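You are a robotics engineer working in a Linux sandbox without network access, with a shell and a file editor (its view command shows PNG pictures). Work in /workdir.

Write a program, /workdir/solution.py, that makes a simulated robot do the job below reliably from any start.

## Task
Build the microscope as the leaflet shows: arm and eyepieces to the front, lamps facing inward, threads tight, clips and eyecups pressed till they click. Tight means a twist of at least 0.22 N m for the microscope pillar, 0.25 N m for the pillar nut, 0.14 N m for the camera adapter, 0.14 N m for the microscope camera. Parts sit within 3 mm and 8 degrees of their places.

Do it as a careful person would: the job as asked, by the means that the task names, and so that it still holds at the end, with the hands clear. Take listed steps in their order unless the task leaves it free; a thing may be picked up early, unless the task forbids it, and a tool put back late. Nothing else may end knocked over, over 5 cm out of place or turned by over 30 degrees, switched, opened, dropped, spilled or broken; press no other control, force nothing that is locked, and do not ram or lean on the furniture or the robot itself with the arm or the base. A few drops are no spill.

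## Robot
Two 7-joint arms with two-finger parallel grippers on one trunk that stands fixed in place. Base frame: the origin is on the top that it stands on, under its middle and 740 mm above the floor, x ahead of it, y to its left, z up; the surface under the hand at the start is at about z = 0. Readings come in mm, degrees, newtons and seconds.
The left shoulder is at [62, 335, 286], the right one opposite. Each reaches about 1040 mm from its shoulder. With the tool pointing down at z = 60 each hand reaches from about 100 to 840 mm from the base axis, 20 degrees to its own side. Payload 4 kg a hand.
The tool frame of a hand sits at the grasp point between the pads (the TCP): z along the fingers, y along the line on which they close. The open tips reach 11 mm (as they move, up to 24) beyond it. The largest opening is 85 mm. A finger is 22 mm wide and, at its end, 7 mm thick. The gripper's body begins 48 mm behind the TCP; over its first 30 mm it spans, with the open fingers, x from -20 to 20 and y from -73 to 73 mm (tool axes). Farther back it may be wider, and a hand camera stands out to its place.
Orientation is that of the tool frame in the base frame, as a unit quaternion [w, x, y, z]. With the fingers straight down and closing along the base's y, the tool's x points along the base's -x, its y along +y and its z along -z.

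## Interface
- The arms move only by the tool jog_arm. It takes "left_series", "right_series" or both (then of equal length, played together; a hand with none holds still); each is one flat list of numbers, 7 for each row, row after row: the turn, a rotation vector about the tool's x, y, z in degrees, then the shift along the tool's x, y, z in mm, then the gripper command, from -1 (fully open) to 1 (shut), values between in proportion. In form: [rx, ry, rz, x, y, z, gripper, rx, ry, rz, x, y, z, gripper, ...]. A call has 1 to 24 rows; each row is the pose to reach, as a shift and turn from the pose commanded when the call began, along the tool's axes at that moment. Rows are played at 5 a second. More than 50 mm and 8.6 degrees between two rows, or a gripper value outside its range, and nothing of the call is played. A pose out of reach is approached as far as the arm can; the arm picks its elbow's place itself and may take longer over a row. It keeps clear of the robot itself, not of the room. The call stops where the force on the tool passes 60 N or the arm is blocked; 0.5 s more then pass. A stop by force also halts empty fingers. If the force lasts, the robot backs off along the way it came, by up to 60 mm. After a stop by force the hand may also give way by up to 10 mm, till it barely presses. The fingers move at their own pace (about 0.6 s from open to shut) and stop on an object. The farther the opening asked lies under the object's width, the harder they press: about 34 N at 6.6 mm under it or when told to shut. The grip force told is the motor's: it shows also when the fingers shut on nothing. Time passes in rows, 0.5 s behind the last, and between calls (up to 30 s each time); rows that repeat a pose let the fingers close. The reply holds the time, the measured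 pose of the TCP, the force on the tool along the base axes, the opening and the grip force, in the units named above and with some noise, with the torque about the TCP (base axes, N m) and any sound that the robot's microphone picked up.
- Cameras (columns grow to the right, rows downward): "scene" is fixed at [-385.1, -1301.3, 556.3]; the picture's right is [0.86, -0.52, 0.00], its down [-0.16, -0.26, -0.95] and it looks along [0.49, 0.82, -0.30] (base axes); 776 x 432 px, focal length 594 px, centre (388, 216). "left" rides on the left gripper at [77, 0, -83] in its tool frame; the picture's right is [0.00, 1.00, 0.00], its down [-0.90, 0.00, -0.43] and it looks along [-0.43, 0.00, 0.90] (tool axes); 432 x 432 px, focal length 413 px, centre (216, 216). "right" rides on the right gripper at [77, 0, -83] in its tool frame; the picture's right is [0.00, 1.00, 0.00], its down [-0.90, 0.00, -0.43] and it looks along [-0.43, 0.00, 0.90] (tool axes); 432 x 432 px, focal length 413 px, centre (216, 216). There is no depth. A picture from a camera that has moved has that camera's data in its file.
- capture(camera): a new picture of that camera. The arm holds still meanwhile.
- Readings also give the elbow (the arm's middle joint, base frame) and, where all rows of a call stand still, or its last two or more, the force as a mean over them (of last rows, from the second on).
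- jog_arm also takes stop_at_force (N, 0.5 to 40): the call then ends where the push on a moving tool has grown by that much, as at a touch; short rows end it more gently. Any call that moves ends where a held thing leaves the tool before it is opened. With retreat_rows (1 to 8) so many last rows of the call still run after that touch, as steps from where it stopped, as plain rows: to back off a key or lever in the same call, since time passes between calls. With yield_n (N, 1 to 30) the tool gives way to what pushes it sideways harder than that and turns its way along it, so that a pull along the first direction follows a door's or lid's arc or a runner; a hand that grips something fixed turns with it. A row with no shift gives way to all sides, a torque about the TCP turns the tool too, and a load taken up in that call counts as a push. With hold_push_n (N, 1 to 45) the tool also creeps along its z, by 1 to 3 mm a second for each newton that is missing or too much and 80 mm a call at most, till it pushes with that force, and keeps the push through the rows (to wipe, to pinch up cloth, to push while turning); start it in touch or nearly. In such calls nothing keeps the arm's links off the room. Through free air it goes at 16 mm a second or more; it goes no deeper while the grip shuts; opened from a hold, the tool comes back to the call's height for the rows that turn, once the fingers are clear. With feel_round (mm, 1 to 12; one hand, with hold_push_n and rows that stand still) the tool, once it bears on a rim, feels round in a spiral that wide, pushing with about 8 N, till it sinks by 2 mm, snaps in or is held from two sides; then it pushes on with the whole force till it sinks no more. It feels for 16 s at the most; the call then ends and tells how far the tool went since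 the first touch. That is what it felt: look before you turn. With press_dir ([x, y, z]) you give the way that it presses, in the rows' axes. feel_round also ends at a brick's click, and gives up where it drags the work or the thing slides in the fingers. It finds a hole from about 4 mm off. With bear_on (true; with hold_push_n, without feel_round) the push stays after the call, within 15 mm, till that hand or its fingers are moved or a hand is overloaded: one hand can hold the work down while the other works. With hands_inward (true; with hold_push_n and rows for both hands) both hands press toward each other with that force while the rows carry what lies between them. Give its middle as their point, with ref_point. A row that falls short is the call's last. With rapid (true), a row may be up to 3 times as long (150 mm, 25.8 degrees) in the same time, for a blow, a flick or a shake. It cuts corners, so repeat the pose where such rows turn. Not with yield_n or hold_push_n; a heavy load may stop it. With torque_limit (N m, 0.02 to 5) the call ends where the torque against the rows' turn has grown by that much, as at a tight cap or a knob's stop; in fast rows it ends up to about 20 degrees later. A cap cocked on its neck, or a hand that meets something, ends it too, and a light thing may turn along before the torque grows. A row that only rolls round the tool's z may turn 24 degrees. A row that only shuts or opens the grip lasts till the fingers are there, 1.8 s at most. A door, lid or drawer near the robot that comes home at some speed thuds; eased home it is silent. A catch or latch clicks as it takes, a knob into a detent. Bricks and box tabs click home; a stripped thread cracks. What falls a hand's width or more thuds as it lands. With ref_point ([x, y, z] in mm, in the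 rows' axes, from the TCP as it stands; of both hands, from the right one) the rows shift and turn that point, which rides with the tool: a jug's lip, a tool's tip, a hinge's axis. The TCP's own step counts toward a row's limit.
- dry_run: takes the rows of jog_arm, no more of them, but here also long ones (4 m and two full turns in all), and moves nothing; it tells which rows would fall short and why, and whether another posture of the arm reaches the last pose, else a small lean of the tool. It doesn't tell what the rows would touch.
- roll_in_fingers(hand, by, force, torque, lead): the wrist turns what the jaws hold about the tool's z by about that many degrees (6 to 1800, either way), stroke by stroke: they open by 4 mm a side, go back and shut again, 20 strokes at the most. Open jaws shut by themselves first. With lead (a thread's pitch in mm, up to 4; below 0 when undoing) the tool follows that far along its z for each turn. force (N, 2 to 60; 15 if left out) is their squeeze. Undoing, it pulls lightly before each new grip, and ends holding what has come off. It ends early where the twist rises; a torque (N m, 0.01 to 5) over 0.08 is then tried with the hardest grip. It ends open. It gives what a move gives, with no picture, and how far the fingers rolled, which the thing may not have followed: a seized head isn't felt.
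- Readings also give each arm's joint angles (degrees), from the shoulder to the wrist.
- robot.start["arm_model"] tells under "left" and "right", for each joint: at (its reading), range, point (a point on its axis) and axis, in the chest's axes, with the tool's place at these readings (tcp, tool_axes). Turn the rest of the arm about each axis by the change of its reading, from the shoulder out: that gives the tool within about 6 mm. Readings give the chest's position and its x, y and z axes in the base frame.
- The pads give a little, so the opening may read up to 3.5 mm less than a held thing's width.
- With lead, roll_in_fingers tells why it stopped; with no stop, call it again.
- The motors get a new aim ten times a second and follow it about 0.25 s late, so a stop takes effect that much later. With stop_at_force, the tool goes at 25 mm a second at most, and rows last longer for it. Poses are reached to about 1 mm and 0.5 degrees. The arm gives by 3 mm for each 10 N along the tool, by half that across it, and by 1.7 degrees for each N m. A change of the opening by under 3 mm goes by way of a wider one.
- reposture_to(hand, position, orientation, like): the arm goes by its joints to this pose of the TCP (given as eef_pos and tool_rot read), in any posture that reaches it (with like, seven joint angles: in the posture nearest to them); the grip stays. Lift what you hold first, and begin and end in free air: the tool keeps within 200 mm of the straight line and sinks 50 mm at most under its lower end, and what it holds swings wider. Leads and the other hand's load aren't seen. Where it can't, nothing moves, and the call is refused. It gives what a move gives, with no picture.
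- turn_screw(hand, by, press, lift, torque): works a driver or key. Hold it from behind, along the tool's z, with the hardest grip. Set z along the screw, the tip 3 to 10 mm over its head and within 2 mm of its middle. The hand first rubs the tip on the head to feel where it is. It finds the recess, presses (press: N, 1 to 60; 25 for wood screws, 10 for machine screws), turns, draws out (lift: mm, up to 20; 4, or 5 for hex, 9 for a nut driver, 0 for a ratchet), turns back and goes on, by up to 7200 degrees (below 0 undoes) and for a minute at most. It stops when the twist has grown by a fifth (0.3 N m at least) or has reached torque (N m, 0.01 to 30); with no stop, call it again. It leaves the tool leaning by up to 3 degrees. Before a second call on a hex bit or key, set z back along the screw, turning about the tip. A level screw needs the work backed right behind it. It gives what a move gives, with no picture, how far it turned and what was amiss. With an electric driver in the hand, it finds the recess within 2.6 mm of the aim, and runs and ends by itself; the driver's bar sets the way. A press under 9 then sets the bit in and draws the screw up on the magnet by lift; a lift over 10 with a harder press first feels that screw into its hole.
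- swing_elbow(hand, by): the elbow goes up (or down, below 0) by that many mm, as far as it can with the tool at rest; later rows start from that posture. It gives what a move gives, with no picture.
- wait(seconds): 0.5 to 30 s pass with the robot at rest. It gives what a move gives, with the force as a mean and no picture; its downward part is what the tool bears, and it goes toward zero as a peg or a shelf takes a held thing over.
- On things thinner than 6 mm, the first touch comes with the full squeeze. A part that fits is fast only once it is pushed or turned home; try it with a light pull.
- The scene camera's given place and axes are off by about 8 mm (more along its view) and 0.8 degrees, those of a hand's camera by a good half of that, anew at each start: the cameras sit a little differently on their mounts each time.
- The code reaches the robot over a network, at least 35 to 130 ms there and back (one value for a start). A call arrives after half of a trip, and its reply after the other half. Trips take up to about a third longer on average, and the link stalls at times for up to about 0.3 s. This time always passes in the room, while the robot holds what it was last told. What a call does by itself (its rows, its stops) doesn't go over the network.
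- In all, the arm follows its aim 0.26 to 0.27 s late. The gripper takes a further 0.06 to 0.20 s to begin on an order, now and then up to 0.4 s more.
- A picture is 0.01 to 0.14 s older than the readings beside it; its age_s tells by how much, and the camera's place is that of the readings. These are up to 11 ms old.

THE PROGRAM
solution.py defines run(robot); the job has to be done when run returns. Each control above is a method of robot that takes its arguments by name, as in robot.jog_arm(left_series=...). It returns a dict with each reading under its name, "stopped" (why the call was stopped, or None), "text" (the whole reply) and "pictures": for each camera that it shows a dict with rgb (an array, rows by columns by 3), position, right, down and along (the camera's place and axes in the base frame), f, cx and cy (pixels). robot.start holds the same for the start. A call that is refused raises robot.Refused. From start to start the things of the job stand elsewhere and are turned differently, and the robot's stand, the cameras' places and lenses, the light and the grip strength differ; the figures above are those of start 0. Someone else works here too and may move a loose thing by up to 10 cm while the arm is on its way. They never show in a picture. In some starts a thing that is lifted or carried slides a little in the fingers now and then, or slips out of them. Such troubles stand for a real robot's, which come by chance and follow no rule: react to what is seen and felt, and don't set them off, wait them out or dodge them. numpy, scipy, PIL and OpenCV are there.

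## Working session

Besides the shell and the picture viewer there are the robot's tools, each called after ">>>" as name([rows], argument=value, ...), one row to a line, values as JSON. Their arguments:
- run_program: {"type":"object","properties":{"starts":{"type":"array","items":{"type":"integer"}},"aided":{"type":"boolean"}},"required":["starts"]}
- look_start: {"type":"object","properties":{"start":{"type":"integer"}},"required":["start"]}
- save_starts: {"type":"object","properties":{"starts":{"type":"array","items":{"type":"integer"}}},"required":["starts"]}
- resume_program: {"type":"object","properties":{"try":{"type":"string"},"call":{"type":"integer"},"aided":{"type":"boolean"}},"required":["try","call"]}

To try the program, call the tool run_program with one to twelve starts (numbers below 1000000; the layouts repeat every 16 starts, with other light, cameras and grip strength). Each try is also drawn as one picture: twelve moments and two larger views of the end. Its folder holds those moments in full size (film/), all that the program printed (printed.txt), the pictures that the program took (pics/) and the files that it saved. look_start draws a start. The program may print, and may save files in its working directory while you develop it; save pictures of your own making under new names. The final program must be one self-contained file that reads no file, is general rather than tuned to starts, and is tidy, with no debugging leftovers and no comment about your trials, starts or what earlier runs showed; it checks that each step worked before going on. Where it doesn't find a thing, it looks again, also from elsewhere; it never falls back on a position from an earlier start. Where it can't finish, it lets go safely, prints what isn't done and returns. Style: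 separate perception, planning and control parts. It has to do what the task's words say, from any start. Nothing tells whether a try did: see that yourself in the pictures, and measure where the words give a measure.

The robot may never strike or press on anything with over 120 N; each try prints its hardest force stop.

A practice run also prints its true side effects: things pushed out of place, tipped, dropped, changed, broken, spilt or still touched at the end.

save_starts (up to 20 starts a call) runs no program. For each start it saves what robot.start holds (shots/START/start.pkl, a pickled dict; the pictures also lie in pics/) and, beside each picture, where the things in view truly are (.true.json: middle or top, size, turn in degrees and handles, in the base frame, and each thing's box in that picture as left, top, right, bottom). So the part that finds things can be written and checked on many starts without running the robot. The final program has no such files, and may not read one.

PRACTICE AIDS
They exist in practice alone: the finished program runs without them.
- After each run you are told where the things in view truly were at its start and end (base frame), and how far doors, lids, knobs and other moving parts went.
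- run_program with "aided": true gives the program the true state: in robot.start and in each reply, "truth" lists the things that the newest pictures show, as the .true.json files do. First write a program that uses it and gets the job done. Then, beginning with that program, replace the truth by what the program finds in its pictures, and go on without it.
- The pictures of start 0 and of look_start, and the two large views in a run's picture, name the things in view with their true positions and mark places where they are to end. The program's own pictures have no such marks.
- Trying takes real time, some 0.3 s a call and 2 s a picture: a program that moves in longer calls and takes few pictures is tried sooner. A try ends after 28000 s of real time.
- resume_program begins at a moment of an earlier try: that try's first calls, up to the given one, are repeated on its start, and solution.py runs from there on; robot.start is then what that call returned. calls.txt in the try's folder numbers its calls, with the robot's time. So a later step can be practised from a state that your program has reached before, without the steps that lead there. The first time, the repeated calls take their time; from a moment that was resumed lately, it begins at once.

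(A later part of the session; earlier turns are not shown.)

```bash
cd /workdir && cat src/64_fitter.py
```

```text
@dataclass
class Hold:
    """A part in a hand: the grasp, the part's pose in the tool frame, and how the hand's camera shows it."""
    hand: Hand
    part: Part
    grasp: Grasp
    opening: float
    load: np.ndarray
    imprint: Imprint = None
    target: Station = None      # where the part is to go, as long as it isn't in its guide

    @property
    def body(self):
        return Body(self.part.mesh, self.hand.pose @ self.load)

    @property
    def empty(self):
        return self.hand.width < 2.5

    @property
    def present_grasp(self):
        grasp = copy.copy(self.grasp)
        grasp.pose = inverse(self.load)
        return grasp

    def tool_for(self, pose):
        return pose @ inverse(self.load)

    def height_over(self, goal):
        return (inverse(goal) @ self.body.pose)[2, 3]


class Carrier:
    """Takes parts, carries them and puts them down."""

    SLOW, BRISK = 1.2, 5.0      # mm for each row, where a touch is and isn't expected

    def __init__(self, crew):
        self.crew, self.desk, self.planner = crew, crew.desk, crew.planner
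        self.hold = self.last_view = None
        self.tare = np.zeros(3)

    def failing_berth(self, transfer):
        """The berth of a transfer to which there is no route that the arm can follow, if there is one."""
        hand, start, end = self.crew.hands[transfer.side], transfer.start, transfer.end
        self.crew.park(self.crew.other(hand))
        part, poses = start.station.part, []
        loaded = np.vstack([hand_boxes(start.grasp.grip.width), load_box(part.mesh, inverse(start.grasp.pose))])
        legs = [(start, partial(self.crew.passage, hand, start.tool @ shift(z=-STAND_OFF), hand_boxes(85))),
                (end, partial(self.crew.route, hand, shift(*start.station.way) @ start.tool,
                              shift(*end.station.way) @ end.tool, loaded, [part], True))]
        for berth, find_route in legs[:1 if start.station is end.station else 2]:
            route = find_route()
            poses += [*spaced(route, 11), berth.tool] if route else []
            if not route or not hand.reaches(poses):
                log('not reached', transfer.side, berth is start, berth.grasp.tilt, berth.grasp.azimuth, route and hand.robot.last_text)  #DEV
                return berth
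        return None

    def workable(self, plan, rooms):
        """The best transfer of a plan that the arm can follow, or None."""
        for _ in range(10):
            transfer = plan(rooms)
            failing = transfer and self.failing_berth(transfer)
            if not failing:
                log_plan(transfer)  #DEV
                return transfer
            self.planner.shunned.append((transfer.side, failing.tool, np.inf))
        return None

    def choose(self, plan, part):
        """A transfer by a plan for a part, or None.  Loose parts that are in the way are moved first."""
        for _ in range(3):
            transfer = self.workable(plan, self.crew.rooms([part]))
            if transfer or not self.make_room(plan, part):
                break
        for slack in (0.0, 1.0, 2.0):
            transfer = transfer or self.workable(plan, self.crew.rooms([part], clutter=False, slack=slack))
        return transfer

    def make_room(self, plan, part):
        """Moves a loose part that hinders a plan to a free place; returns whether it could."""
        others = [other for other in self.desk.loose() if other is not part]
        ideal = plan(self.crew.rooms([part, *others]))
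        if ideal is None:
            return False
        berths = ideal.start, ideal.end
        gaps = {other: min(berth.distance_from(other) for berth in berths) for other in others}
        for other in sorted((other for other in others if gaps[other] < 8), key=gaps.get):
            stops = self.crew.stops(other, other.middle, [apply(berth.tool, [0, 0, z]) for berth in berths for z in (0, -150)])
            transfer = self.workable(partial(self.planner.transfer, other.kind, station_of(other), [], stops),
                                     self.crew.rooms([other]))
            if transfer:
                self.take(transfer)
                self.put_down(transfer.goal)
                return True
        return False

    def plan_for(self, part, guides):
        """The plan that brings a part to the first of some guides.  The others may serve as stops."""
        between_both = [330, np.clip((part.middle[1] + guides[0].pose[1, 3]) / 2, -250, 100)]
        stops = self.crew.stops(part, between_both) + guides[1:]
        return partial(self.planner.transfer, part.kind, station_of(part), stops, guides[:1])

    def easiest(self, kind, guides):
        """The loose part of a kind that is brought to its guide most easily."""
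        def effort(part):
            transfer = self.plan_for(part, guides)(self.crew.rooms([part]))
            return transfer.cost if transfer else np.inf

        parts = [part for part in self.desk.loose() if part.kind == kind]
        if not parts:
            raise Trouble(f'the {kind} is not to be seen')
        return min(parts, key=effort) if len(parts) > 1 else parts[0]

    def fetch(self, kind, guides):
        """Takes a loose part of a kind so that it can be brought to one of the guides; returns that transfer."""
        part = self.easiest(kind, guides)
        for _ in range(5):
            if part.lean > 8 or part.quality < Desk.LIKELY:
                part = self.crew.inspect(part)
            transfer = self.choose(self.plan_for(part, guides), part)
            if transfer is None:
                part.quality = 0
                raise Trouble(f'no hand can bring the {kind} to its place')
            self.take(transfer)
            if transfer.end.station in guides:
                self.hold.opening = transfer.end.opening
                return transfer
            self.put_down(transfer.goal)
        raise Trouble(f'the {kind} could not be handed on')

    def approach(self, transfer):
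        """Brings the open hand before the part that it is to take; returns a view from there."""
        hand = self.crew.hands[transfer.side]
        hand.aim_fingers(85)
        self.crew.travel(hand, transfer.start.tool @ shift(z=-STAND_OFF))
        return hand.look()

    def take(self, transfer):
        """Looks at a part once more, grips it and lifts it."""
        station, part = transfer.start.station, transfer.start.station.part
        view = self.approach(transfer)
        self.desk.review([view], part)
        log('seen', part.kind, to_twist(inverse(station.pose) @ part.pose), part.quality, keep=(part, view))  #DEV
        if self.desk.lost or gap(station.pose, part.pose)[0] > 5:
            raise Trouble('a part has been moved')
        self.grip(transfer)
        self.note_load()
        self.hold.target = Station(transfer.goal, transfer.end.station.way, transfer.end.station.floor)
        if self.hold.hand.slide(station.way, self.BRISK, stop_at_force=WEIGHTS[part.kind] + 7) and not self.hold.empty:
            self.desk.held = None
            raise Trouble(f'the {part.kind} did not come up freely')
        self.require_hold()

    def grip(self, transfer):
        """Comes in from the stand-off, ready to stop at a touch, and shuts the fingers on the part."""
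        hand, grasp, part = self.crew.hands[transfer.side], transfer.start.grasp, transfer.start.station.part
        tool = part.pose @ grasp.pose
        before = tool @ shift(z=max(apply(inverse(grasp.pose), part.mesh.cloud)[:, 2].min(), -40) - 29)
        hand.aim_fingers(transfer.start.opening)
        self.hold = Hold(hand, part, grasp, transfer.start.opening, inverse(grasp.pose))
        hand.glide(before, 20)
        hand.settle(before, 0.8)
        self.tare = hand.read('mean force')
        if not hand.glide(tool, self.BRISK, stop_at_force=6):
            hand.settle(tool)
        elif gap(hand.pose, tool)[0] > 3:
            raise Trouble(f'the fingers met something on the way to the {part.kind}')
        self.ease_off(1.5)
        hand.set_opening(0)
        log('grip', hand.width, hand.read('finger_force'), hand.read('mean force'), to_twist(inverse(tool) @ hand.pose))  #DEV
        if abs(hand.width - grasp.grip.width) > 4:
            raise Trouble(f'the fingers missed the {part.kind}')
        centred = to_twist(inverse(hand.pose) @ tool) * [1, 0, 1, 0, 1, 0]
        self.hold.load = from_twist(centred) @ inverse(grasp.pose)

    def note_load(self):
        """Notes that the gripped part goes with the hand from now on, and how it shows there."""
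        hold = self.hold
        view = hold.hand.look()
        self.desk.held = hold.part
        hold.imprint = Imprint(hold.body, view, hold.hand.pose, hold.grasp.contact, near(self.desk.things(), hold.part, 50))
        log('in hand', to_twist(inverse(hold.load) @ hold.imprint.load), hold.imprint.support, keep=(Body(hold.part.mesh, hold.hand.pose @ hold.imprint.load), view))  #DEV

    def require_hold(self):
        if self.hold.empty:
            raise Trouble(f'the {self.hold.part.kind} has slipped out of the fingers')

    def check_hold(self):
        """Looks whether the part has slid in the fingers, and notes its new place there; returns the view."""
        hold = self.hold
        view, tool, before = hold.hand.look(), hold.hand.pose, hold.imprint
        self.require_hold()
        others = near(self.desk.things(), hold.body, 50)
        share = before.share(view, tool, others)
        log('hold', share, hold.hand.width, keep=(hold.body, view))  #DEV
        if share < 0.3:
            hold.imprint = before.after_slide(view, tool, others)
            distance, angle = gap(*(imprint.load @ shift(*hold.grasp.contact) for imprint in (before, hold.imprint)))
            hold.load = hold.imprint.load @ inverse(before.load) @ hold.load
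            log('slid', to_twist(inverse(before.load) @ hold.imprint.load), before.support, hold.imprint.support, keep=(hold.body, view))  #DEV
            print(f'The {hold.part.kind} has slid in the fingers by {distance:.0f} mm and {angle:.0f} degrees.')
            hindered = angle > 4 and hold.target and not self.berth_at([hold.target])
            if hindered or hold.imprint.support < min(0.42, 0.85 * before.support):
                raise Trouble(f'the {hold.part.kind} sits badly in the fingers')
        view.own_parts.append(hold.body)
        return view

    def berth_at(self, stations):
        """The best berth at one of some stations for the held part as it sits in the fingers, or None."""
        hold = self.hold
        plan = partial(self.planner.delivery, hold.part.kind, hold.hand.side, hold.present_grasp, stations)
        return plan(self.crew.rooms()) or plan(self.crew.rooms(clutter=False, slack=1.0))

    def carry(self, pose):
        """Brings the held part to a pose, and returns a view from there."""
        hold = self.hold
        inject_drop(self, pose)  #DEV
        self.crew.travel(hold.hand, hold.tool_for(pose), load_box(hold.part.mesh, hold.load))
        return self.check_hold()

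    def hover(self, pose):
        """Brings the held part exactly to a pose nearby; returns whether it got there without a touch."""
        hand, tool = self.hold.hand, self.hold.tool_for(pose)
        free = not hand.glide(tool, self.BRISK, stop_at_force=5)
        if free:
            hand.settle(tool)
            self.tare = hand.read('mean force')
        self.require_hold()
        return free

    def ease_off(self, push):
        """Draws back along the fingers as far as they press harder than a push."""
        hand = self.hold.hand
        excess = (hand.rest() - self.tare) @ -hand.pose[:3, 2] - push
        if excess > 0.7:
            hand.glide(hand.pose @ shift(z=-0.3 * excess))

    def let_go(self):
        """Eases off, opens the fingers, draws back and takes a view from there."""
        hand = self.hold.hand
        self.ease_off(WEIGHTS[self.hold.part.kind] + 1.5)
        hand.set_opening(max(self.hold.opening, hand.width))
        self.hold = self.desk.held = None
        hand.glide(hand.pose @ shift(z=-STAND_OFF), 20)
        hand.set_opening(85)
        self.last_view = hand.look()

    def put_down(self, pose):
        """Lays the held part on the desk."""
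        hold = self.hold
        self.carry(shift(z=35) @ pose)
        if self.hover(shift(z=5) @ pose):
            hold.hand.slide(-12 * UP, self.SLOW, stop_at_force=2.5)
        hold.part.pose, hold.opening = pose, hold.grasp.opening()
        self.let_go()
        if hold.part.plumb:
            self.desk.review([self.last_view], hold.part)
        if hold.part not in self.desk.parts:
            raise Trouble(f'the {hold.part.kind} has not stayed where it was put')

    def set_aside(self):
        """Lets the held part down on a free place till it touches, however it may sit in the fingers."""
        hold, hand = self.hold, self.hold.hand
        hand.slide(25 * unit(UP - hand.pose[:3, 2]), self.BRISK, stop_at_force=10)
        berth = self.berth_at(self.crew.stops(hold.part, hold.body.middle, held=True))
        if berth is None:
            hold.load = inverse(hold.grasp.pose)
            berth = self.berth_at([station_of(hold.part)])
        if berth is None:
            raise Trouble(f'there is no free place for the {hold.part.kind}')
        try:
            self.crew.travel(hand, shift(z=30) @ berth.tool, load_box(hold.part.mesh, hold.load) + [-10, 10])
        except Trouble:
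            self.planner.shunned.append((hand.side, berth.tool, np.inf))
            raise
        self.tare = hand.rest()
        hand.slide(-38 * UP, 2 * self.SLOW, stop_at_force=3)
        hold.part.pose, hold.opening = hold.body.pose, berth.opening
        self.desk.forget(hold.part)
        self.let_go()

    def free_hand(self):
        """Ends a hold that a trouble has left.  A part that was carried has to be found anew."""
        hold = self.hold
        if hold is None:
            return
        hold.hand.rest()
        if self.desk.held is None:
            self.planner.shunned.append((hold.hand.side, hold.part.pose @ hold.grasp.pose, 1.5))
            hold.part.quality = 0
            self.let_go()
        elif hold.empty or hold.target is None:
            hold.part.pose = hold.body.pose
            self.desk.forget(hold.part)
            self.let_go()
        else:
            self.set_aside()


def ring(radius, count):
    return [(radius * np.cos(angle), radius * np.sin(angle)) for angle in np.arange(count) * 2 * np.pi / count]


class Fitter(Carrier):
    """Sets parts in their places: by feel, with a click, or on a thread."""

    LAST_STROKE = 27.0      # degrees that a stage of tightening may take

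    # Where to feel for an opening, round by round, with a new look before each round.
    PROBES = [[(0, 0)], [(0, 0), *ring(1.1, 6)], [(0, 0), *ring(2.2, 12)], [(0, 0), *ring(3.3, 16)]]

    @staticmethod
    def gentleness(goal):
        """A push at a slant turns the head, so it has to be lighter."""
        return 1.0 if goal[2, 2] > 0.9 else 0.6

    def lower(self, goal, height, stride):
        """Lowers the held part along the goal's axis to a height over it; returns whether it met something."""
        hold, share = self.hold, self.gentleness(goal)
        met = hold.hand.slide(goal[:3, 2] * (height - hold.height_over(goal)), stride * share, stop_at_force=3.5 * share)
        self.require_hold()
        log('  lower', height, bool(met), to_twist(inverse(goal) @ hold.body.pose))  #DEV
        return bool(met)

    def lift(self, goal, height):
        self.hold.hand.slide(goal[:3, 2] * (height - self.hold.height_over(goal)), self.BRISK, stop_at_force=15)
        self.require_hold()

    def give_way(self, goal):
        """Moves along with what pushes the held part sideways; returns whether there was such a push."""
        hand, axis = self.hold.hand, goal[:3, 2]
        force = hand.rest() - self.tare
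        sideways = force - axis * (force @ axis)
        log('  force', force @ goal[:3, :3], 'at', to_twist(inverse(goal) @ self.hold.body.pose))  #DEV
        if np.linalg.norm(sideways) < 1.8 * self.gentleness(goal):
            return False
        hand.slide(hand.deflection(sideways) + 0.2 * unit(sideways))
        return True

    def enter(self, goal, step, offsets):
        """Feels for the opening at some offsets from the goal's axis; returns whether the held part is in it."""
        hold, highest = self.hold, step.mouth
        if not self.hover(goal @ shift(z=step.depth + 3)) or (step.lead and self.lower(goal, step.mouth + 3, self.BRISK)):
            return False
        for offset in offsets:
            if not self.hover(goal @ shift(*offset, step.mouth + 3)):
                break
            for _ in range(3):
                met = self.lower(goal, max(step.mouth - 5, step.rest - 2.5), self.SLOW)
                highest = max(highest, hold.height_over(goal))
                inside = highest - min(2.5, 0.55 * (step.mouth - step.rest))
                if not met or hold.height_over(goal) < inside:
                    hold.target = None
                    return True
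                hold.hand.press(-goal[:3, 2], 5 * self.gentleness(goal))
                if not self.give_way(goal) and hold.height_over(goal) > inside:
                    break
            self.lift(goal, step.mouth + 3)
        return False

    def seat(self, goal, rest):
        """Lowers the held part down its guide till it bears at a height over the goal."""
        hold, jams = self.hold, 0
        while jams < 9:
            self.give_way(goal)
            height = hold.height_over(goal)
            if height < rest - 6:
                break
            near_seat = height < rest + 6
            if self.lower(goal, *((min(height, rest) - 3, self.SLOW) if near_seat else (max(height - 45, rest + 4), self.BRISK))):
                hold.hand.press(-goal[:3, 2], (4 + jams) * self.gentleness(goal))
                if not self.give_way(goal) and hold.height_over(goal) < rest + 2.5:
                    return
                jams += 1
                if jams % 3 == 2:
                    self.check_hold()
        raise Trouble(f'the {hold.part.kind} does not come to its seat')

    def click(self, goal):
        """Presses the held part ever harder till it clicks.  If nothing is heard, a light pull tells if it is fast."""
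        hand = self.hold.hand
        for force in (4, 6, 8, 10, 12, 15, 18):
            if self.crew.heard_last('snap', 'click'):
                return
            hand.press(-goal[:3, 2], force)
            self.give_way(goal)
        if not self.crew.heard_last('snap', 'click'):
            self.ease_off(0)
            fast = hand.slide(2.5 * goal[:3, 2], 0.4, stop_at_force=2)
            hand.press(-goal[:3, 2], 8)
            if not fast:
                raise Trouble(f'the {self.hold.part.kind} does not click')
            self.crew.sounds.clear()

    def swivel(self, centre, degrees, torque):
        """Turns the held part clockwise about an upright axis, with no more than a twist; returns how far it went."""
        hand, turned = self.hold.hand, 0.0
        self.give_way(np.eye(4))
        before = heading(hand.pose[:3, 1])
        for _ in range(3):
            stopped = hand.twist(centre, degrees - turned, 0.8, torque_limit=torque)
            self.give_way(np.eye(4))
            turned = wrap(before - heading(hand.pose[:3, 1]))
            log('  swivel', degrees, turned, hand.torque_about(centre), stopped)  #DEV
            if stopped or abs(degrees - turned) < 0.4:
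                break
        return turned

    def follow_push(self, centre):
        """Shifts the noted centre of a thread toward where the part pushes the hand."""
        hand = self.hold.hand
        centre[:2] += 0.5 * hand.deflection(hand.read('ft_force'))[:2]

    def regrip(self, centre, back):
        """Opens the fingers, turns back about a thread, and grips the part anew where it stands at a centre."""
        hold, hand = self.hold, self.hold.hand
        hold.load, self.tare = inverse(hold.grasp.pose), np.zeros(3)
        place = shift(*centre + hand.deflection(hand.read('ft_force')))
        pace = 7 if hold.grasp.tilt else 12
        yaws = heading(hold.body.pose[:3, 0]) + np.linspace(0, back, int(np.ceil(abs(back) / pace)) + 1)
        poses = [hand.pose, *(place @ turn('z', yaw) @ hold.grasp.pose for yaw in [*yaws, yaws[-1], yaws[-1], yaws[-1]])]
        hand.play(poses, [85 if SYMMETRY[hold.part.kind] else hold.opening] * (len(poses) - 1) + [0])
        self.require_hold()
        log('  regrip', hand.width, hand.read('finger_force'), hand.read('ft_force'), hand.pose[:3, 3] - centre)  #DEV
        self.follow_push(centre)

    def tighten(self, centre, stages):
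        """Turns the held part on from stage to stage, each time with a new grip, till a twist isn't reached.
        Returns the last twist that was, or else the twist at which the fingers slipped."""
        hand, reached = self.hold.hand, 0.0
        for torque, push in stages:
            self.give_way(np.eye(4))
            before = heading(hand.pose[:3, 1])
            if push:
                hand.bear_down(push)
            stopped = hand.twist(centre, min(6 + 150 * (torque - max(reached, 0.1)), self.LAST_STROKE), 1.2,
                                 torque_limit=torque, **({'hold_push_n': push} if push else {}))
            log('  tighten', torque, bool(stopped), wrap(before - heading(hand.pose[:3, 1])), hand.read('torque'), hand.read('ft_force'), hand.pose[:3, 3] - centre, stopped)  #DEV
            if not stopped:
                return reached or min(hand.torque_about(centre), torque)
            reached = torque
            if torque < stages[-1][0]:
                self.regrip(centre, 0 if SYMMETRY[self.hold.part.kind] else wrap(before - heading(hand.pose[:3, 1])))
        return reached

    def screw(self, goal, thread):
        """Runs the held part down its thread, slowly where that may end, and tightens it; returns the twist reached."""
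        hand, centre = self.hold.hand, self.hold.body.pose[:3, 3]
        height = self.hold.height_over(goal)
        turns, height = (thread.turns, thread.start) if height > thread.start - 2.5 else (0, height)
        turned, twists, stalls = 0.0, [], 0
        while turned < 360 * (thread.turns + 2.5) and stalls < 5:
            before, room, free = hand.pose, max(90 - hand.roll, 8), 360 * turns - 70 - turned
            stroke, pace, push = (min(room, free), 10, thread.push) if free > 15 else (room, 3, thread.last_push)
            stopped = hand.twist(centre, stroke, pace, torque_limit=0.1, hold_push_n=push)
            made = wrap(heading(before[:3, 0]) - heading(hand.pose[:3, 0]) - 90) + 90
            turned, hindered = turned + made, not stopped and made < stroke - 20
            stalls = stalls + 1 if made < 25 else 0
            log('  stroke', round(turned), bool(stopped), hindered, hand.roll, self.hold.height_over(goal), hand.read('ft_force'), hand.read('torque'), hand.pose[:2, 3] - centre[:2], hindered and hand.readings['text'])  #DEV
            self.follow_push(centre)
            centre[2] = goal[2, 3] + max(height - turned / 360 * thread.start / thread.turns, 0)
            if stopped or hindered or hand.roll > 60:
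                self.regrip(centre, 90 * round((hand.roll + (0 if stopped else 90)) / 90))
            if hindered:
                hand.raise_elbow()
            if stopped:
                twists.append(self.tighten(centre, thread.stages))
                if twists[-1] >= thread.enough or sum(twist > 0.08 for twist in twists) > 2:
                    return max(twists)
                self.regrip(centre, 90 * round(hand.roll / 90))
                turned += 20
        raise Trouble(f'the {self.hold.part.kind} does not get tight')
```

```bash
cd /workdir && cat src/70_job.py; cat src/20_models.py
```

```text
# ======================================================================
# The job
# ======================================================================

class Job:
    """Follows the leaflet."""

    ATTEMPTS = 10
    PILLAR_GIVE = 60.0      # degrees that the pillar turns on for each N m

    HEAD_START = 3.0        # degrees that the head is set short while it has threads to bear, which drag it along

    # For the parts that can be turned in their seats: how far they may stay askew, and the most twist to use.
    STRAIGHTENING = {'clip': (3.0, 0.15), 'arm': (1.2, 0.6), 'head': (1.5, 0.15)}

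    def __init__(self, robot):
        self.crew = Crew(robot)
        self.desk, self.planner, self.fitter = self.crew.desk, self.crew.planner, Fitter(self.crew)
        self.twists = {}

    def tasks(self):
        """The name of each thing to do, and how to do it."""
        for step in STEPS:
            yield f'fit the {step.name}', partial(self.build, step)
            if step.kind == 'pillar':
                yield 'make sure that the pillar is tight', self.tighten_pillar
            if step.kind == 'clip':
                yield f'straighten the {step.name}', partial(self.straighten, step.name, step.name)
            if step.click:
                yield f'make sure that the {step.name} holds', partial(self.secure, step)
            if step.kind == 'nut':
                yield 'turn the arm to the front', partial(self.straighten, 'focus arm', 'focus arm')
            if step.kind in ('head', 'adapter'):
                yield f'straighten the head by the {step.name}', partial(
                    self.straighten, 'viewing head', step.name, self.HEAD_START, tolerance=2.5)
            if step.kind == 'camera':
                yield 'turn the head to the front', partial(self.straighten, 'viewing head', 'camera')
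        yield 'make sure that the arm points to the front', partial(self.straighten, 'focus arm', 'zoom body', tolerance=3.0)
        yield 'make sure that the head points to the front', partial(self.straighten, 'viewing head', 'camera')

    def run(self):
        tasks = list(self.tasks())
        try:
            if not resume(self, tasks):  #DEV
              self.crew.get_ready(); self.crew.take_stock()  #DEV
            #PROD self.crew.get_ready()
            #PROD self.crew.take_stock()
            while tasks:
                checkpoint(self, tasks)  #DEV
                self.insist(*tasks[0])
                tasks.pop(0)
        except (Trouble, self.crew.refusal) as trouble:
            print(f'Giving up: {trouble}.')
        self.clear_away()
        undone = [name for name, _ in tasks] + [
            f'get the {step.name} tight' for step in STEPS
            if step.name in self.twists and self.twists[step.name] < step.thread.needed]
        log('twists', self.twists)  #DEV
        print(f'Not done: {", ".join(undone)}.' if undone else 'The microscope is built.')

    def insist(self, name, task):
        self.planner.shunned.clear()
        for _ in range(self.ATTEMPTS):
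            try:
                self.fitter.free_hand()
                if self.desk.base_in_doubt:
                    self.crew.find_base()
                return task()
            except (Trouble, self.crew.refusal) as trouble:
                print(f'Trying to {name}: {trouble}.')
                fail_fast(self)  #DEV
        raise Trouble(f'could not {name}')

    def clear_away(self):
        for action in (self.fitter.free_hand, *(partial(self.crew.park, hand) for hand in self.crew.hands.values())):
            try:
                action()
            except (Trouble, self.crew.refusal) as trouble:
                print(f'Clearing away: {trouble}.')

    def seat_of(self, step):
        """Where a part is to go.  The arm is set a little short, by as much as the nut will turn the pillar on."""
        lack = max(NUT_THREAD.stages[-1][0] - self.twists.get('pillar', 0), 0)
        short = {'arm': min(0.5 + self.PILLAR_GIVE * lack, 6.5), 'head': self.HEAD_START}.get(step.kind, 0)
        return self.desk.built[step.onto].pose @ turn('z', short) @ step.seat

    def build(self, step):
        fitter, desk = self.fitter, self.desk
        self.crew.sounds.clear()
        part = self.crew.find_in_guide(step, self.seat_of(step)) if desk.missing()[step.kind] else None
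        if desk.missing()[step.kind] or desk.lost:
            self.crew.find_missing()
        goal = self.take_up(step, part) if part else self.bring(step)
        fitter.seat(goal, min(step.rest, fitter.hold.height_over(goal)) if part and step.thread else step.rest)
        if step.click:
            fitter.click(goal)
        if step.thread:
            self.twists[step.name] = fitter.screw(goal, step.thread)
        part = fitter.hold.part
        part.pose = self.seat_of(step) if SYMMETRY[step.kind] != 360 else goal
        if step.kind == 'camera':
            part.pose = level_pose(fitter.hold.body.pose, part.pose[2, 3])
        desk.built[step.name] = part
        fitter.let_go()
        if not (step.thread or self.crew.heard_last('snap', 'click')):
            self.verify(step)

    def bring(self, step):
        """Brings a part into the mouth of its guide; returns the pose in which it is to end.
        A lamp that can't be brought there rightly turned is first set in crosswise, and taken anew."""
        fitter = self.fitter
        for yaws in ((0, 90, 180, 270) if step.kind == 'lamp' else (0,), (0,)):
            seat = self.seat_of(step)
            guides = [Station(seat @ turn('z', yaw), seat[:3, 2] * (step.depth + 15), fee=5.0 * bool(yaw),
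                              threaded=bool(step.thread)) for yaw in yaws]
            transfer = fitter.fetch(step.kind, guides)
            goal = self.insert(step, inverse(seat) @ transfer.goal)
            if transfer.end.station is guides[0]:
                break
            fitter.seat(goal, step.rest)
            fitter.hold.part.pose = goal
            fitter.let_go()
        return goal

    def insert(self, step, spin):
        """Brings the held part into the mouth of its guide, turned from its seat by a spin; returns its goal."""
        fitter = self.fitter
        for offsets in fitter.PROBES:
            views = [fitter.carry(self.seat_of(step) @ spin @ shift(z=step.depth + height)) for height in (65, 30)]
            self.crew.locate(step.onto, views)
            goal = self.seat_of(step) @ spin
            if fitter.enter(goal, step, offsets):
                return goal
            fitter.lift(goal, step.depth + 30)
        self.desk.base_in_doubt = True
        raise Trouble(f'the {step.kind} does not find its opening')

    def take_up(self, step, part):
        """Grips a part that is in its guide already; returns the pose in which it is to end."""
        seat = self.seat_of(step)
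        try:
            self.take_hold(part, GRIPS[step.kind][:1], threaded=bool(step.thread))
            self.fitter.note_load()
        finally:
            if self.desk.held is None:
                self.desk.forget(part)
        return seat @ level_pose(inverse(seat) @ part.pose)

    def take_hold(self, part, grips, threaded=False, sweep=0.0):
        """Grips a part that stays on the microscope, after a look at it, with room to turn it by a sweep."""
        station = Station(part.pose, part.pose[:3, 2], threaded=threaded, part=part, sweep=sweep)
        transfer = self.fitter.choose(partial(self.planner.hold, station, grips), part)
        if transfer is None:
            raise OutOfReach(f'no hand can take hold of the {part.kind}')
        view = self.fitter.approach(transfer)
        for name in [name for name, other in self.desk.built.items() if other is part]:
            self.crew.locate(name, [view], loose=True)
        self.fitter.grip(transfer)

    def verify(self, step):
        """Checks that a part has stayed in its seat, with a second look if the first leaves a doubt."""
        desk, part, view = self.desk, self.desk.built[step.name], self.fitter.last_view
        fit = fit_pose(part, [view], [1, 1, 2, 0.5, 0.5, 3 * bool(SYMMETRY[part.kind])], near(desk.things(), part), part.pose)
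        log('after', to_twist(inverse(part.pose) @ fit.pose), fit.support, round(fit.length), keep=(Body(part.mesh, fit.pose), view))  #DEV
        if fit.support > 0.35 and fit.length > 60 and (inverse(part.pose) @ fit.pose)[2, 3] < 3:
            return
        del desk.built[step.name]
        desk.forget(part)
        found = self.crew.find_in_guide(step, part.pose, 0.3)
        if found is None or (inverse(part.pose) @ found.pose)[2, 3] > 2.5:
            if found:
                desk.forget(found)
            raise Trouble(f'the {step.kind} has not stayed in its seat')
        desk.built[step.name] = found

    def secure(self, step):
        """Presses a part home again if it was heard to pop out of its catch."""
        part = self.desk.built[step.name]
        for _ in range(3):
            if not self.crew.heard_last('pop'):
                return
            self.take_hold(part, GRIPS[step.kind][:1])
            self.fitter.click(part.pose)
            self.fitter.let_go()
        raise Trouble(f'the {step.kind} does not stay in its catch')

    def tighten_pillar(self):
        """Where the fingers have slipped early on the pillar's shaft, its wide foot gives them more leverage."""
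        pillar, twist, stages = self.desk.built['pillar'], self.twists['pillar'], PILLAR_THREAD.stages
        if twist < PILLAR_THREAD.enough:
            with contextlib.suppress(OutOfReach):
                self.take_hold(pillar, (PILLAR_FOOT,), sweep=Fitter.LAST_STROKE)
                self.twists['pillar'] = max(twist, self.fitter.tighten(pillar.pose[:3, 3].copy(), stages))
                self.fitter.let_go()

    def skew_of(self, name):
        """How far a built part is turned from the base's front, counterclockwise, after a look at it."""
        part, base = self.desk.built[name], self.desk.built['base']
        if not self.crew.locate(name, [self.fitter.last_view], loose=True):
            self.crew.locate(name, self.crew.look_round(part.middle, 170 + 2 * part.mesh.radius, (-45, 45)), loose=True)
        log('skew', name, wrap(heading(part.pose[:3, 0]) - heading(base.pose[:3, 0])))  #DEV
        return wrap(heading(part.pose[:3, 0]) - heading(base.pose[:3, 0]))

    def straighten(self, name, handle, aim=0.0, tolerance=None):
        """Turns a built part about its axis till it points to the front, or to an aim beside that.
        The handle is the part itself or one that is fast on it."""
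        part, handle = self.desk.built[name], self.desk.built[handle]
        usual_tolerance, torque = self.STRAIGHTENING[part.kind]
        for _ in range(3):
            skew = self.skew_of(name) - aim
            if abs(skew) < (tolerance or usual_tolerance):
                return
            try:
                self.take_hold(handle, GRIPS[handle.kind][:2], sweep=skew)
            except OutOfReach:
                break
            turned = self.fitter.swivel(part.pose[:3, 3], skew, torque)
            self.desk.move_built(name, part.pose @ turn('z', -turned))
            self.fitter.let_go()
        if abs(self.skew_of(name)) > 6:
            raise Trouble(f'the {name} stays askew')


def run(robot):
    robot = Watched(robot)  #DEV
    Job(robot).run()


# ======================================================================
# Models of the parts and of the hand
# ======================================================================

DARK, WHITE, CHROME, BLUE, RED, BRASS, GREY, WOOD = range(8)
TINTS = np.array([[45, 45, 48], [205, 203, 200], [160, 160, 160], [25, 70, 170],
                  [185, 25, 22], [170, 130, 30], [80, 82, 90], [150, 108, 68]], float)


def tube_mesh(inner, outer, height, material):
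    return Mesh([lathe([(inner, 0, material), (outer, 0), (outer, height), (inner, height), (inner, 0)])])


def lamp_sockets():
    profile = [(None, 20, DARK), (0, 20), (0, 42), (4.9, 42), (4.9, 22), (None, 22)]
    return [slab(23, 23, 1.5, profile, shift(-20, 72 * side)) for side in (-1, 1)]


def base_mesh():
    solids = [slab(210, 180, 16, [(None, 0, WHITE), (2.6, 0), (0, 2.6), (0, 15), (1.5, 18.5), (5, 20), (None, 20)]),
              lathe([(4.7, 20, CHROME), (4.7, 33.8), (4, 34.5), (0, 34.5)], shift(75), 20),
              lathe([(34.7, 20, WHITE), (34.7, 22.6), (29.5, 22.6, GREY), (29.5, 20.5), (0, 20.5)], shift(-20), 48)]
    boss = [(7, 20, CHROME), (7, 27.7), (2.9, 27.7), (2.9, 20), (0, 20)]
    return Mesh([*solids, *lamp_sockets(), *(lathe(boss, shift(26, 22 * side), 20) for side in (-1, 1))])


def clip_mesh():
    return Mesh([lathe([(0, 0, CHROME), (2.4, 0), (2.4, 7.3), (6, 7.3), (6, 18), (5, 19), (0, 19)], sides=20),
                 block((-42, -4), (-3.8, 3.8), (8.5, 9.3), CHROME)])


def lamp_mesh():
    neck = [(0, 0, 44.5), (0, 0, 65.7), (5, 0, 77), (16.5, 0, 79)]
    shade = [(0, 0, DARK), (9, 0), (9, 15), (5, 21), (0, 21)]
    return Mesh([block((-6, 6), (-6, 6), (0, 22), DARK), block((-8, 8), (-8, 8), (22, 44.5), DARK, 1.2),
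                 *(rod(a, b, 3.9, CHROME) for a, b in zip(neck, neck[1:])),
                 lathe(shade, shift(30, 0, 65.4) @ turn('y', -43), 24)])


def arm_mesh():
    knob = [(0, 26.3, DARK), (17, 26.3), (17, 43.8), (14, 46.8), (0, 46.8)]
    return Mesh([block((-28, 28), (-25, 25), (0, 60), WHITE, 6),
                 lathe([(11.5, 60.05, WHITE), (11.49, 60.1, GREY), (0, 60.1)]),
                 lathe([(0, -0.1, GREY), (11.49, -0.1, WHITE), (11.5, -0.05)]),
                 block((-40, -28), (-15, 15), (15.5, 55.5), DARK),
                 block((-66, -28), (-19.6, 19.6), (0, 15.3), WHITE),
                 lathe([(26.5, 0, WHITE), (35, 0), (35, 15.4), (26.5, 15.4), (26.5, 0)], shift(-95), 48),
                 *(lathe(knob, shift(-11, 0, 35.5) @ turn('x', angle)) for angle in (-90, 90))])


def tube_mouth(side):
    """The mouth of one of the head's two eyepiece tubes."""
    return shift(-49, 31 * side, 69.7) @ turn('y', -45)


def head_mesh():
    tube = [(15.5, -50, WHITE), (15.5, -24, DARK), (15.5, 0), (12.1, 0), (12.1, -24), (0, -24)]
    return Mesh([lathe([(0, 0, DARK), (20, 0), (20, 11)]),
                 block((-28, 28), (-47, 47), (11, 51), WHITE, 6, 4),
                 lathe([(16, 51, DARK), (16, 65), (10.8, 65), (10.8, 51.5, GREY), (0, 51.5)], shift(9)),
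                 *(lathe(tube, tube_mouth(side)) for side in (-1, 1))])


MESHES = {
    'base': base_mesh(),
    'disc': Mesh([lathe([(0, 0, DARK), (29, 0), (29, 8), (0, 8)], sides=48)]),
    'clip': clip_mesh(),
    'lamp': lamp_mesh(),
    'pillar': Mesh([lathe([(0, 0, CHROME), (20.3, 0), (20.3, 12), (18, 16), (11, 16), (11, 199), (5, 199),
                           (5, 210.3), (4.3, 211), (0, 211)])]),
    'sleeve': tube_mesh(11.5, 17, 104, GREY),
    'arm': arm_mesh(),
    'collar': tube_mesh(12, 19, 20, BLUE),
    'nut': Mesh([lathe([(0, 12, DARK), (5, 12), (5, 0), (19.7, 0), (19.7, 15.6), (15.3, 20, GREY), (0, 20)])]),
    'zoom': Mesh([lathe([(0, 0, DARK), (22.7, 0), (22.7, 18.5, WHITE), (26, 18.5), (26, 48), (29, 48), (29, 56, DARK),
                         (29.5, 56), (29.5, 76), (29, 76, WHITE), (29, 100), (21, 100), (21, 90), (0, 90)], sides=48)]),
    'head': head_mesh(),
    'relay': Mesh([lathe([(0, 0, BRASS), (10, 0), (10, 26), (7.3, 26, GREY), (0, 26)])]),
    'adapter': Mesh([lathe([(0, 9, DARK), (16.5, 9), (16.5, 0, CHROME), (20, 0), (20, 19), (17, 23), (17, 38),
                            (11.7, 38, DARK), (11.7, 44), (9, 44), (9, 41), (0, 41)])]),
    'camera': Mesh([lathe([(12.3, 8, DARK), (12.3, 0), (16.7, 0), (16.7, 8)]),
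                    slab(48, 48, 5, [(None, 8, RED), (0, 8), (0, 44.2), (0.8, 45), (4, 45, GREY), (None, 45)])]),
    'eyepiece': Mesh([lathe([(0, 0, CHROME), (11.2, 0), (11.2, 24.5, DARK), (15, 24.5), (15, 46.6), (12.7, 46.6),
                             (12.7, 52), (9.2, 52, GREY), (0, 52)])]),
    'eyecup': Mesh([lathe([(13, 0, DARK), (16.8, 0), (16.8, 9), (18.5, 17), (17.4, 17), (10.2, 7), (10.2, 5.6),
                           (13, 5.6), (13, 0)])]),
}

# The base's rounded rim shows no sharp edges, so its exact place is taken from its sockets.
LANDMARKS = MESHES | {'base': Mesh(lamp_sockets())}

# Things that stay where they are.  A rack's frame lies under the first thing that it holds.
SOCKETS, POSTS = (0, 70), ((20, -68), (20, -110))
SOCKET_SOLID = (26, 26, 1, [(0, 3, WOOD), (0, 24), (6.3, 24), (6.3, 3), (None, 3)])
SOCKET = Mesh([slab(*SOCKET_SOLID)])
LAMP_RACK = Mesh([block((-20, 64), (-22.5, 92.5), (0, 3), WOOD, 3), *(slab(*SOCKET_SOLID, shift(y=y)) for y in SOCKETS)])
DISC_RACK = Mesh([block((-32, 32), (-123, 33), (0, 3), WOOD, 3), lathe([(20, 3, WOOD), (20, 12), (0, 12)]),
                  *(lathe([(7.5, 3, WOOD), (7.5, 13.6), (2.8, 13.6), (2.8, 6), (0, 6)], shift(*post), 16) for post in POSTS)])
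PEDESTAL = Mesh([lathe([(47, 0, WHITE), (47, 290), (35, 330), (0, 340)], sides=20)])
MAST = Mesh([lathe([(38, 0, GREY), (38, 90), (0, 90)], sides=16), rod((0, 0, 60), (-260, 0, 620), 24, GREY)])


def fingertip_reach(width):
    """How far the fingertips stand out beyond the TCP."""
    return np.interp(width, [0, 15, 42, 65, 85], [23.9, 24.3, 22.3, 17.9, 10.9])


def finger_boxes(width):
    """The bounds (x, y, z) of the links of both fingers in the tool frame."""
    tip, inner = fingertip_reach(width), width / 2
    links = [(11, inner, inner + 7, tip - 38, tip), (7.5, inner + 7, inner + 14, tip - 45, tip - 7),
             (14, inner, inner + 32, tip - 58, tip - 38), (20, inner / 2, 50 + 0.28 * width, -50, tip - 50)]
    return [((-half, half), sorted((side * near, side * far)), (back, front))
            for half, near, far, back, front in links for side in (-1, 1)]


def hand_boxes(width):
    """The fingers, the gripper's body and the cameras on it."""
    spread = 62 + 0.14 * width
    return np.array(finger_boxes(width) + [
        ((-20, 20), (-spread, spread), (-95, -46)), ((-57, 97), (-23, 23), (-140, -76)),
        ((-38, 38), (-42, 42), (-140, -88)), ((-45, 90), (-46, 46), (-190, -140))])


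@dataclass(frozen=True)
class Grip:
    """Where the fingers take a part: across a width, between a floor and a top, in the part's axes or in
    axes turned from them.  Beyond the shoulder's radius their corners may dip under the floor.
    Where the part lies on its side, there is some room under the middle of the grip."""
    width: float
    floor: float
    top: float
    azimuths: tuple = tuple(range(0, 360, 15))
    centre: float = 0.0
    shoulder: float = 22.0
    turned: tuple = ('x', 0)
    room: float = 0.0


SQUARE, LENGTHWISE, CROSSWISE = (0, 90, 180, 270), (90, 270), (0, 180)
FLIPPED = ('x', 180)

# The first grip is the one to fit a part with; the others serve where it has fallen over or is hemmed in.
GRIPS = {
    'disc': (Grip(58, 3.4, 8), Grip(58, 1.4, 8), Grip(58, -6.6, 0, turned=FLIPPED)),
    'clip': (Grip(12, 10.3, 18, shoulder=4.2), Grip(12, -17.5, -7.3, CROSSWISE, shoulder=6, turned=FLIPPED),
             Grip(12, -4, 6, CROSSWISE, 13, turned=('y', -90))),
    'lamp': (Grip(16, 24.5, 44.5, SQUARE, shoulder=12), Grip(16, 33, 44.5, SQUARE, shoulder=12),
             Grip(11.5, -21, 0, SQUARE, shoulder=9, turned=FLIPPED, room=2),
             Grip(29.4, 50, 64, LENGTHWISE, -42, turned=('y', 47), room=-6.7)),
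    'pillar': (Grip(22, 165, 199), Grip(22, 80, 199), Grip(22, 50, 199, room=3)),
    'sleeve': (Grip(34, 72, 104), Grip(34, 45, 104), Grip(34, 25, 104)),
    'arm': (Grip(68, 37, 55, LENGTHWISE, -6), Grip(50, 30, 60, CROSSWISE, 16), Grip(68, 18, 55, LENGTHWISE, -6),
            Grip(50, -30, 0, CROSSWISE, 16, turned=FLIPPED), Grip(39.2, -15, 0, CROSSWISE, -44, turned=FLIPPED),
            Grip(60, -12, 28, LENGTHWISE, -30, turned=('y', 90))),
    'collar': (Grip(38, 3, 20),),
    'nut': (Grip(39.5, 3, 15.6), Grip(39.5, -15.6, 0, turned=FLIPPED)),
    'zoom': (Grip(58, 77, 100), Grip(58, 52, 100), Grip(52, 25, 47, shoulder=30), Grip(52, -47, -18.5, turned=FLIPPED)),
    'head': (Grip(32, 52.7, 65, centre=9), Grip(56, 18, 47, LENGTHWISE), Grip(56, -44, -15, LENGTHWISE, turned=FLIPPED),
             Grip(40, -10, 0, turned=FLIPPED), Grip(65, -16, 7, LENGTHWISE, 32.5, turned=('y', -90)),
             Grip(65, -2, 20, LENGTHWISE, -32.5, turned=('y', 90))),
    'relay': (Grip(20, 15.5, 26), Grip(20, 3, 26), Grip(20, -23, 0, turned=FLIPPED)),
    'adapter': (Grip(34, 24.5, 38), Grip(40, 2, 19), Grip(40, -19, 0, turned=FLIPPED)),
    'camera': (Grip(48, 20, 44, SQUARE), Grip(48, 10, 44, SQUARE), Grip(48, -40, -8, SQUARE, turned=FLIPPED)),
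    'eyepiece': (Grip(30, 27, 46.6), Grip(22.4, -23, 0, turned=FLIPPED)),
    'eyecup': (Grip(35, 2.5, 17), Grip(35, -14.5, 0, turned=FLIPPED)),
}
PILLAR_FOOT = Grip(40.6, 2, 12)

# The sides on which a part lies steadily enough to be put down for a while.
BOTTOM, BACK, FLANKS = (0, 0, -1), (1, 0, 0), ((0, 1, 0), (0, -1, 0))
STEADY_SIDES = {kind: (BOTTOM, BACK) for kind in MESHES} | {
    'lamp': FLANKS, 'clip': (BOTTOM, *FLANKS), 'head': (BOTTOM, BACK, *FLANKS), 'arm': (BOTTOM, BACK, *FLANKS)}

WEIGHTS = {kind: 0.5 for kind in MESHES} | {'pillar': 4.1, 'arm': 3.7, 'zoom': 3.7, 'head': 3.4, 'camera': 1.2}

# The turn about its own axis after which a part looks the same; 0 for round parts.
SYMMETRY = {kind: 0 for kind in MESHES} | {'base': 360, 'clip': 360, 'lamp': 360, 'arm': 360, 'head': 360, 'camera': 90}


@dataclass(frozen=True)
class Thread:
    """A part rests this high on the start of its thread, and is pushed (N) as it runs down by its turns.
    It needs a twist (N m).  It is tightened stage by stage, each a twist and a push, as far as the fingers can."""
    start: float
    turns: int
    push: float
    needed: float
    stages: tuple

    @property
    def last_push(self):
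        """The push for the last stretch before the stages."""
        return max(self.push, 0.55 * self.stages[0][1])

    @property
    def enough(self):
        """A twist that leaves no doubt."""
        return self.needed + 0.02


PILLAR_THREAD = Thread(6.4, 4, 4, 0.22, ((0.25, 0), (0.33, 0)))
NUT_THREAD = Thread(9, 6, 4, 0.25, ((0.29, 0), (0.33, 0)))

# The head sits loosely on the zoom body, so only a push keeps it from turning along.
ADAPTER_THREAD, CAMERA_THREAD = Thread(3, 3, 9, 0.14, ((0.19, 25),)), Thread(2, 3, 9, 0.14, ((0.19, 25),))


@dataclass(frozen=True)
class Step:
    """A step of the leaflet: a part goes in by a depth, to its seat on a part built before.
    It has a lead if the first stretch of that way is a loose fit."""
    name: str
    kind: str
    onto: str
    seat: np.ndarray
    depth: float
    lead: float = 0.0
    click: bool = False
    thread: Thread = None

    @property
    def mouth(self):
        """The height over its seat at which the part enters the close fit."""
        return self.depth - self.lead

    @property
    def rest(self):
        """The height over its seat at which the part first bears."""
        return self.thread.start if self.thread else 0.0


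STEPS = [
    Step('stage disc', 'disc', 'base', shift(-20, 0, 20.5), 2.2),
    *(Step(f'{name} clip', 'clip', 'base', shift(26, 22 * side, 20.4), 7.3, click=True)
      for name, side in (('first', 1), ('second', -1))),
    *(Step(f'{name} lamp', 'lamp', 'base', shift(-20, 72 * side, 20) @ turn('z', -90 * side), 22)
      for name, side in (('first', 1), ('second', -1))),
    Step('pillar', 'pillar', 'base', shift(75, 0, 20), 14.5, thread=PILLAR_THREAD),
    Step('riser sleeve', 'sleeve', 'pillar', shift(z=16), 195, lead=12),
    Step('focus arm', 'arm', 'pillar', shift(z=120), 91, lead=12),
    Step('collar', 'collar', 'pillar', shift(z=180), 31, lead=12),
    Step('pillar nut', 'nut', 'pillar', shift(z=200), 11, thread=NUT_THREAD),
    Step('zoom body', 'zoom', 'focus arm', shift(-95, 0, 15.4 - 48), 48, lead=18.5),
    Step('viewing head', 'head', 'zoom body', shift(z=89), 11),
    Step('relay lens', 'relay', 'viewing head', shift(9, 0, 51.5), 13.5),
    Step('camera adapter', 'adapter', 'viewing head', shift(9, 0, 57), 8, thread=ADAPTER_THREAD),
    Step('camera', 'camera', 'camera adapter', shift(z=38) @ turn('z', -8), 6, thread=CAMERA_THREAD),
    *(Step(f'{name} eyepiece', 'eyepiece', 'viewing head', tube_mouth(side) @ shift(z=-24.5), 24.5)
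      for name, side in (('first', 1), ('second', -1))),
    *(Step(f'{name} eyecup', 'eyecup', f'{name} eyepiece', shift(z=46.6), 5.4, click=True)
      for name in ('first', 'second')),
]
STEP_OF = {step.name: step for step in STEPS}
```

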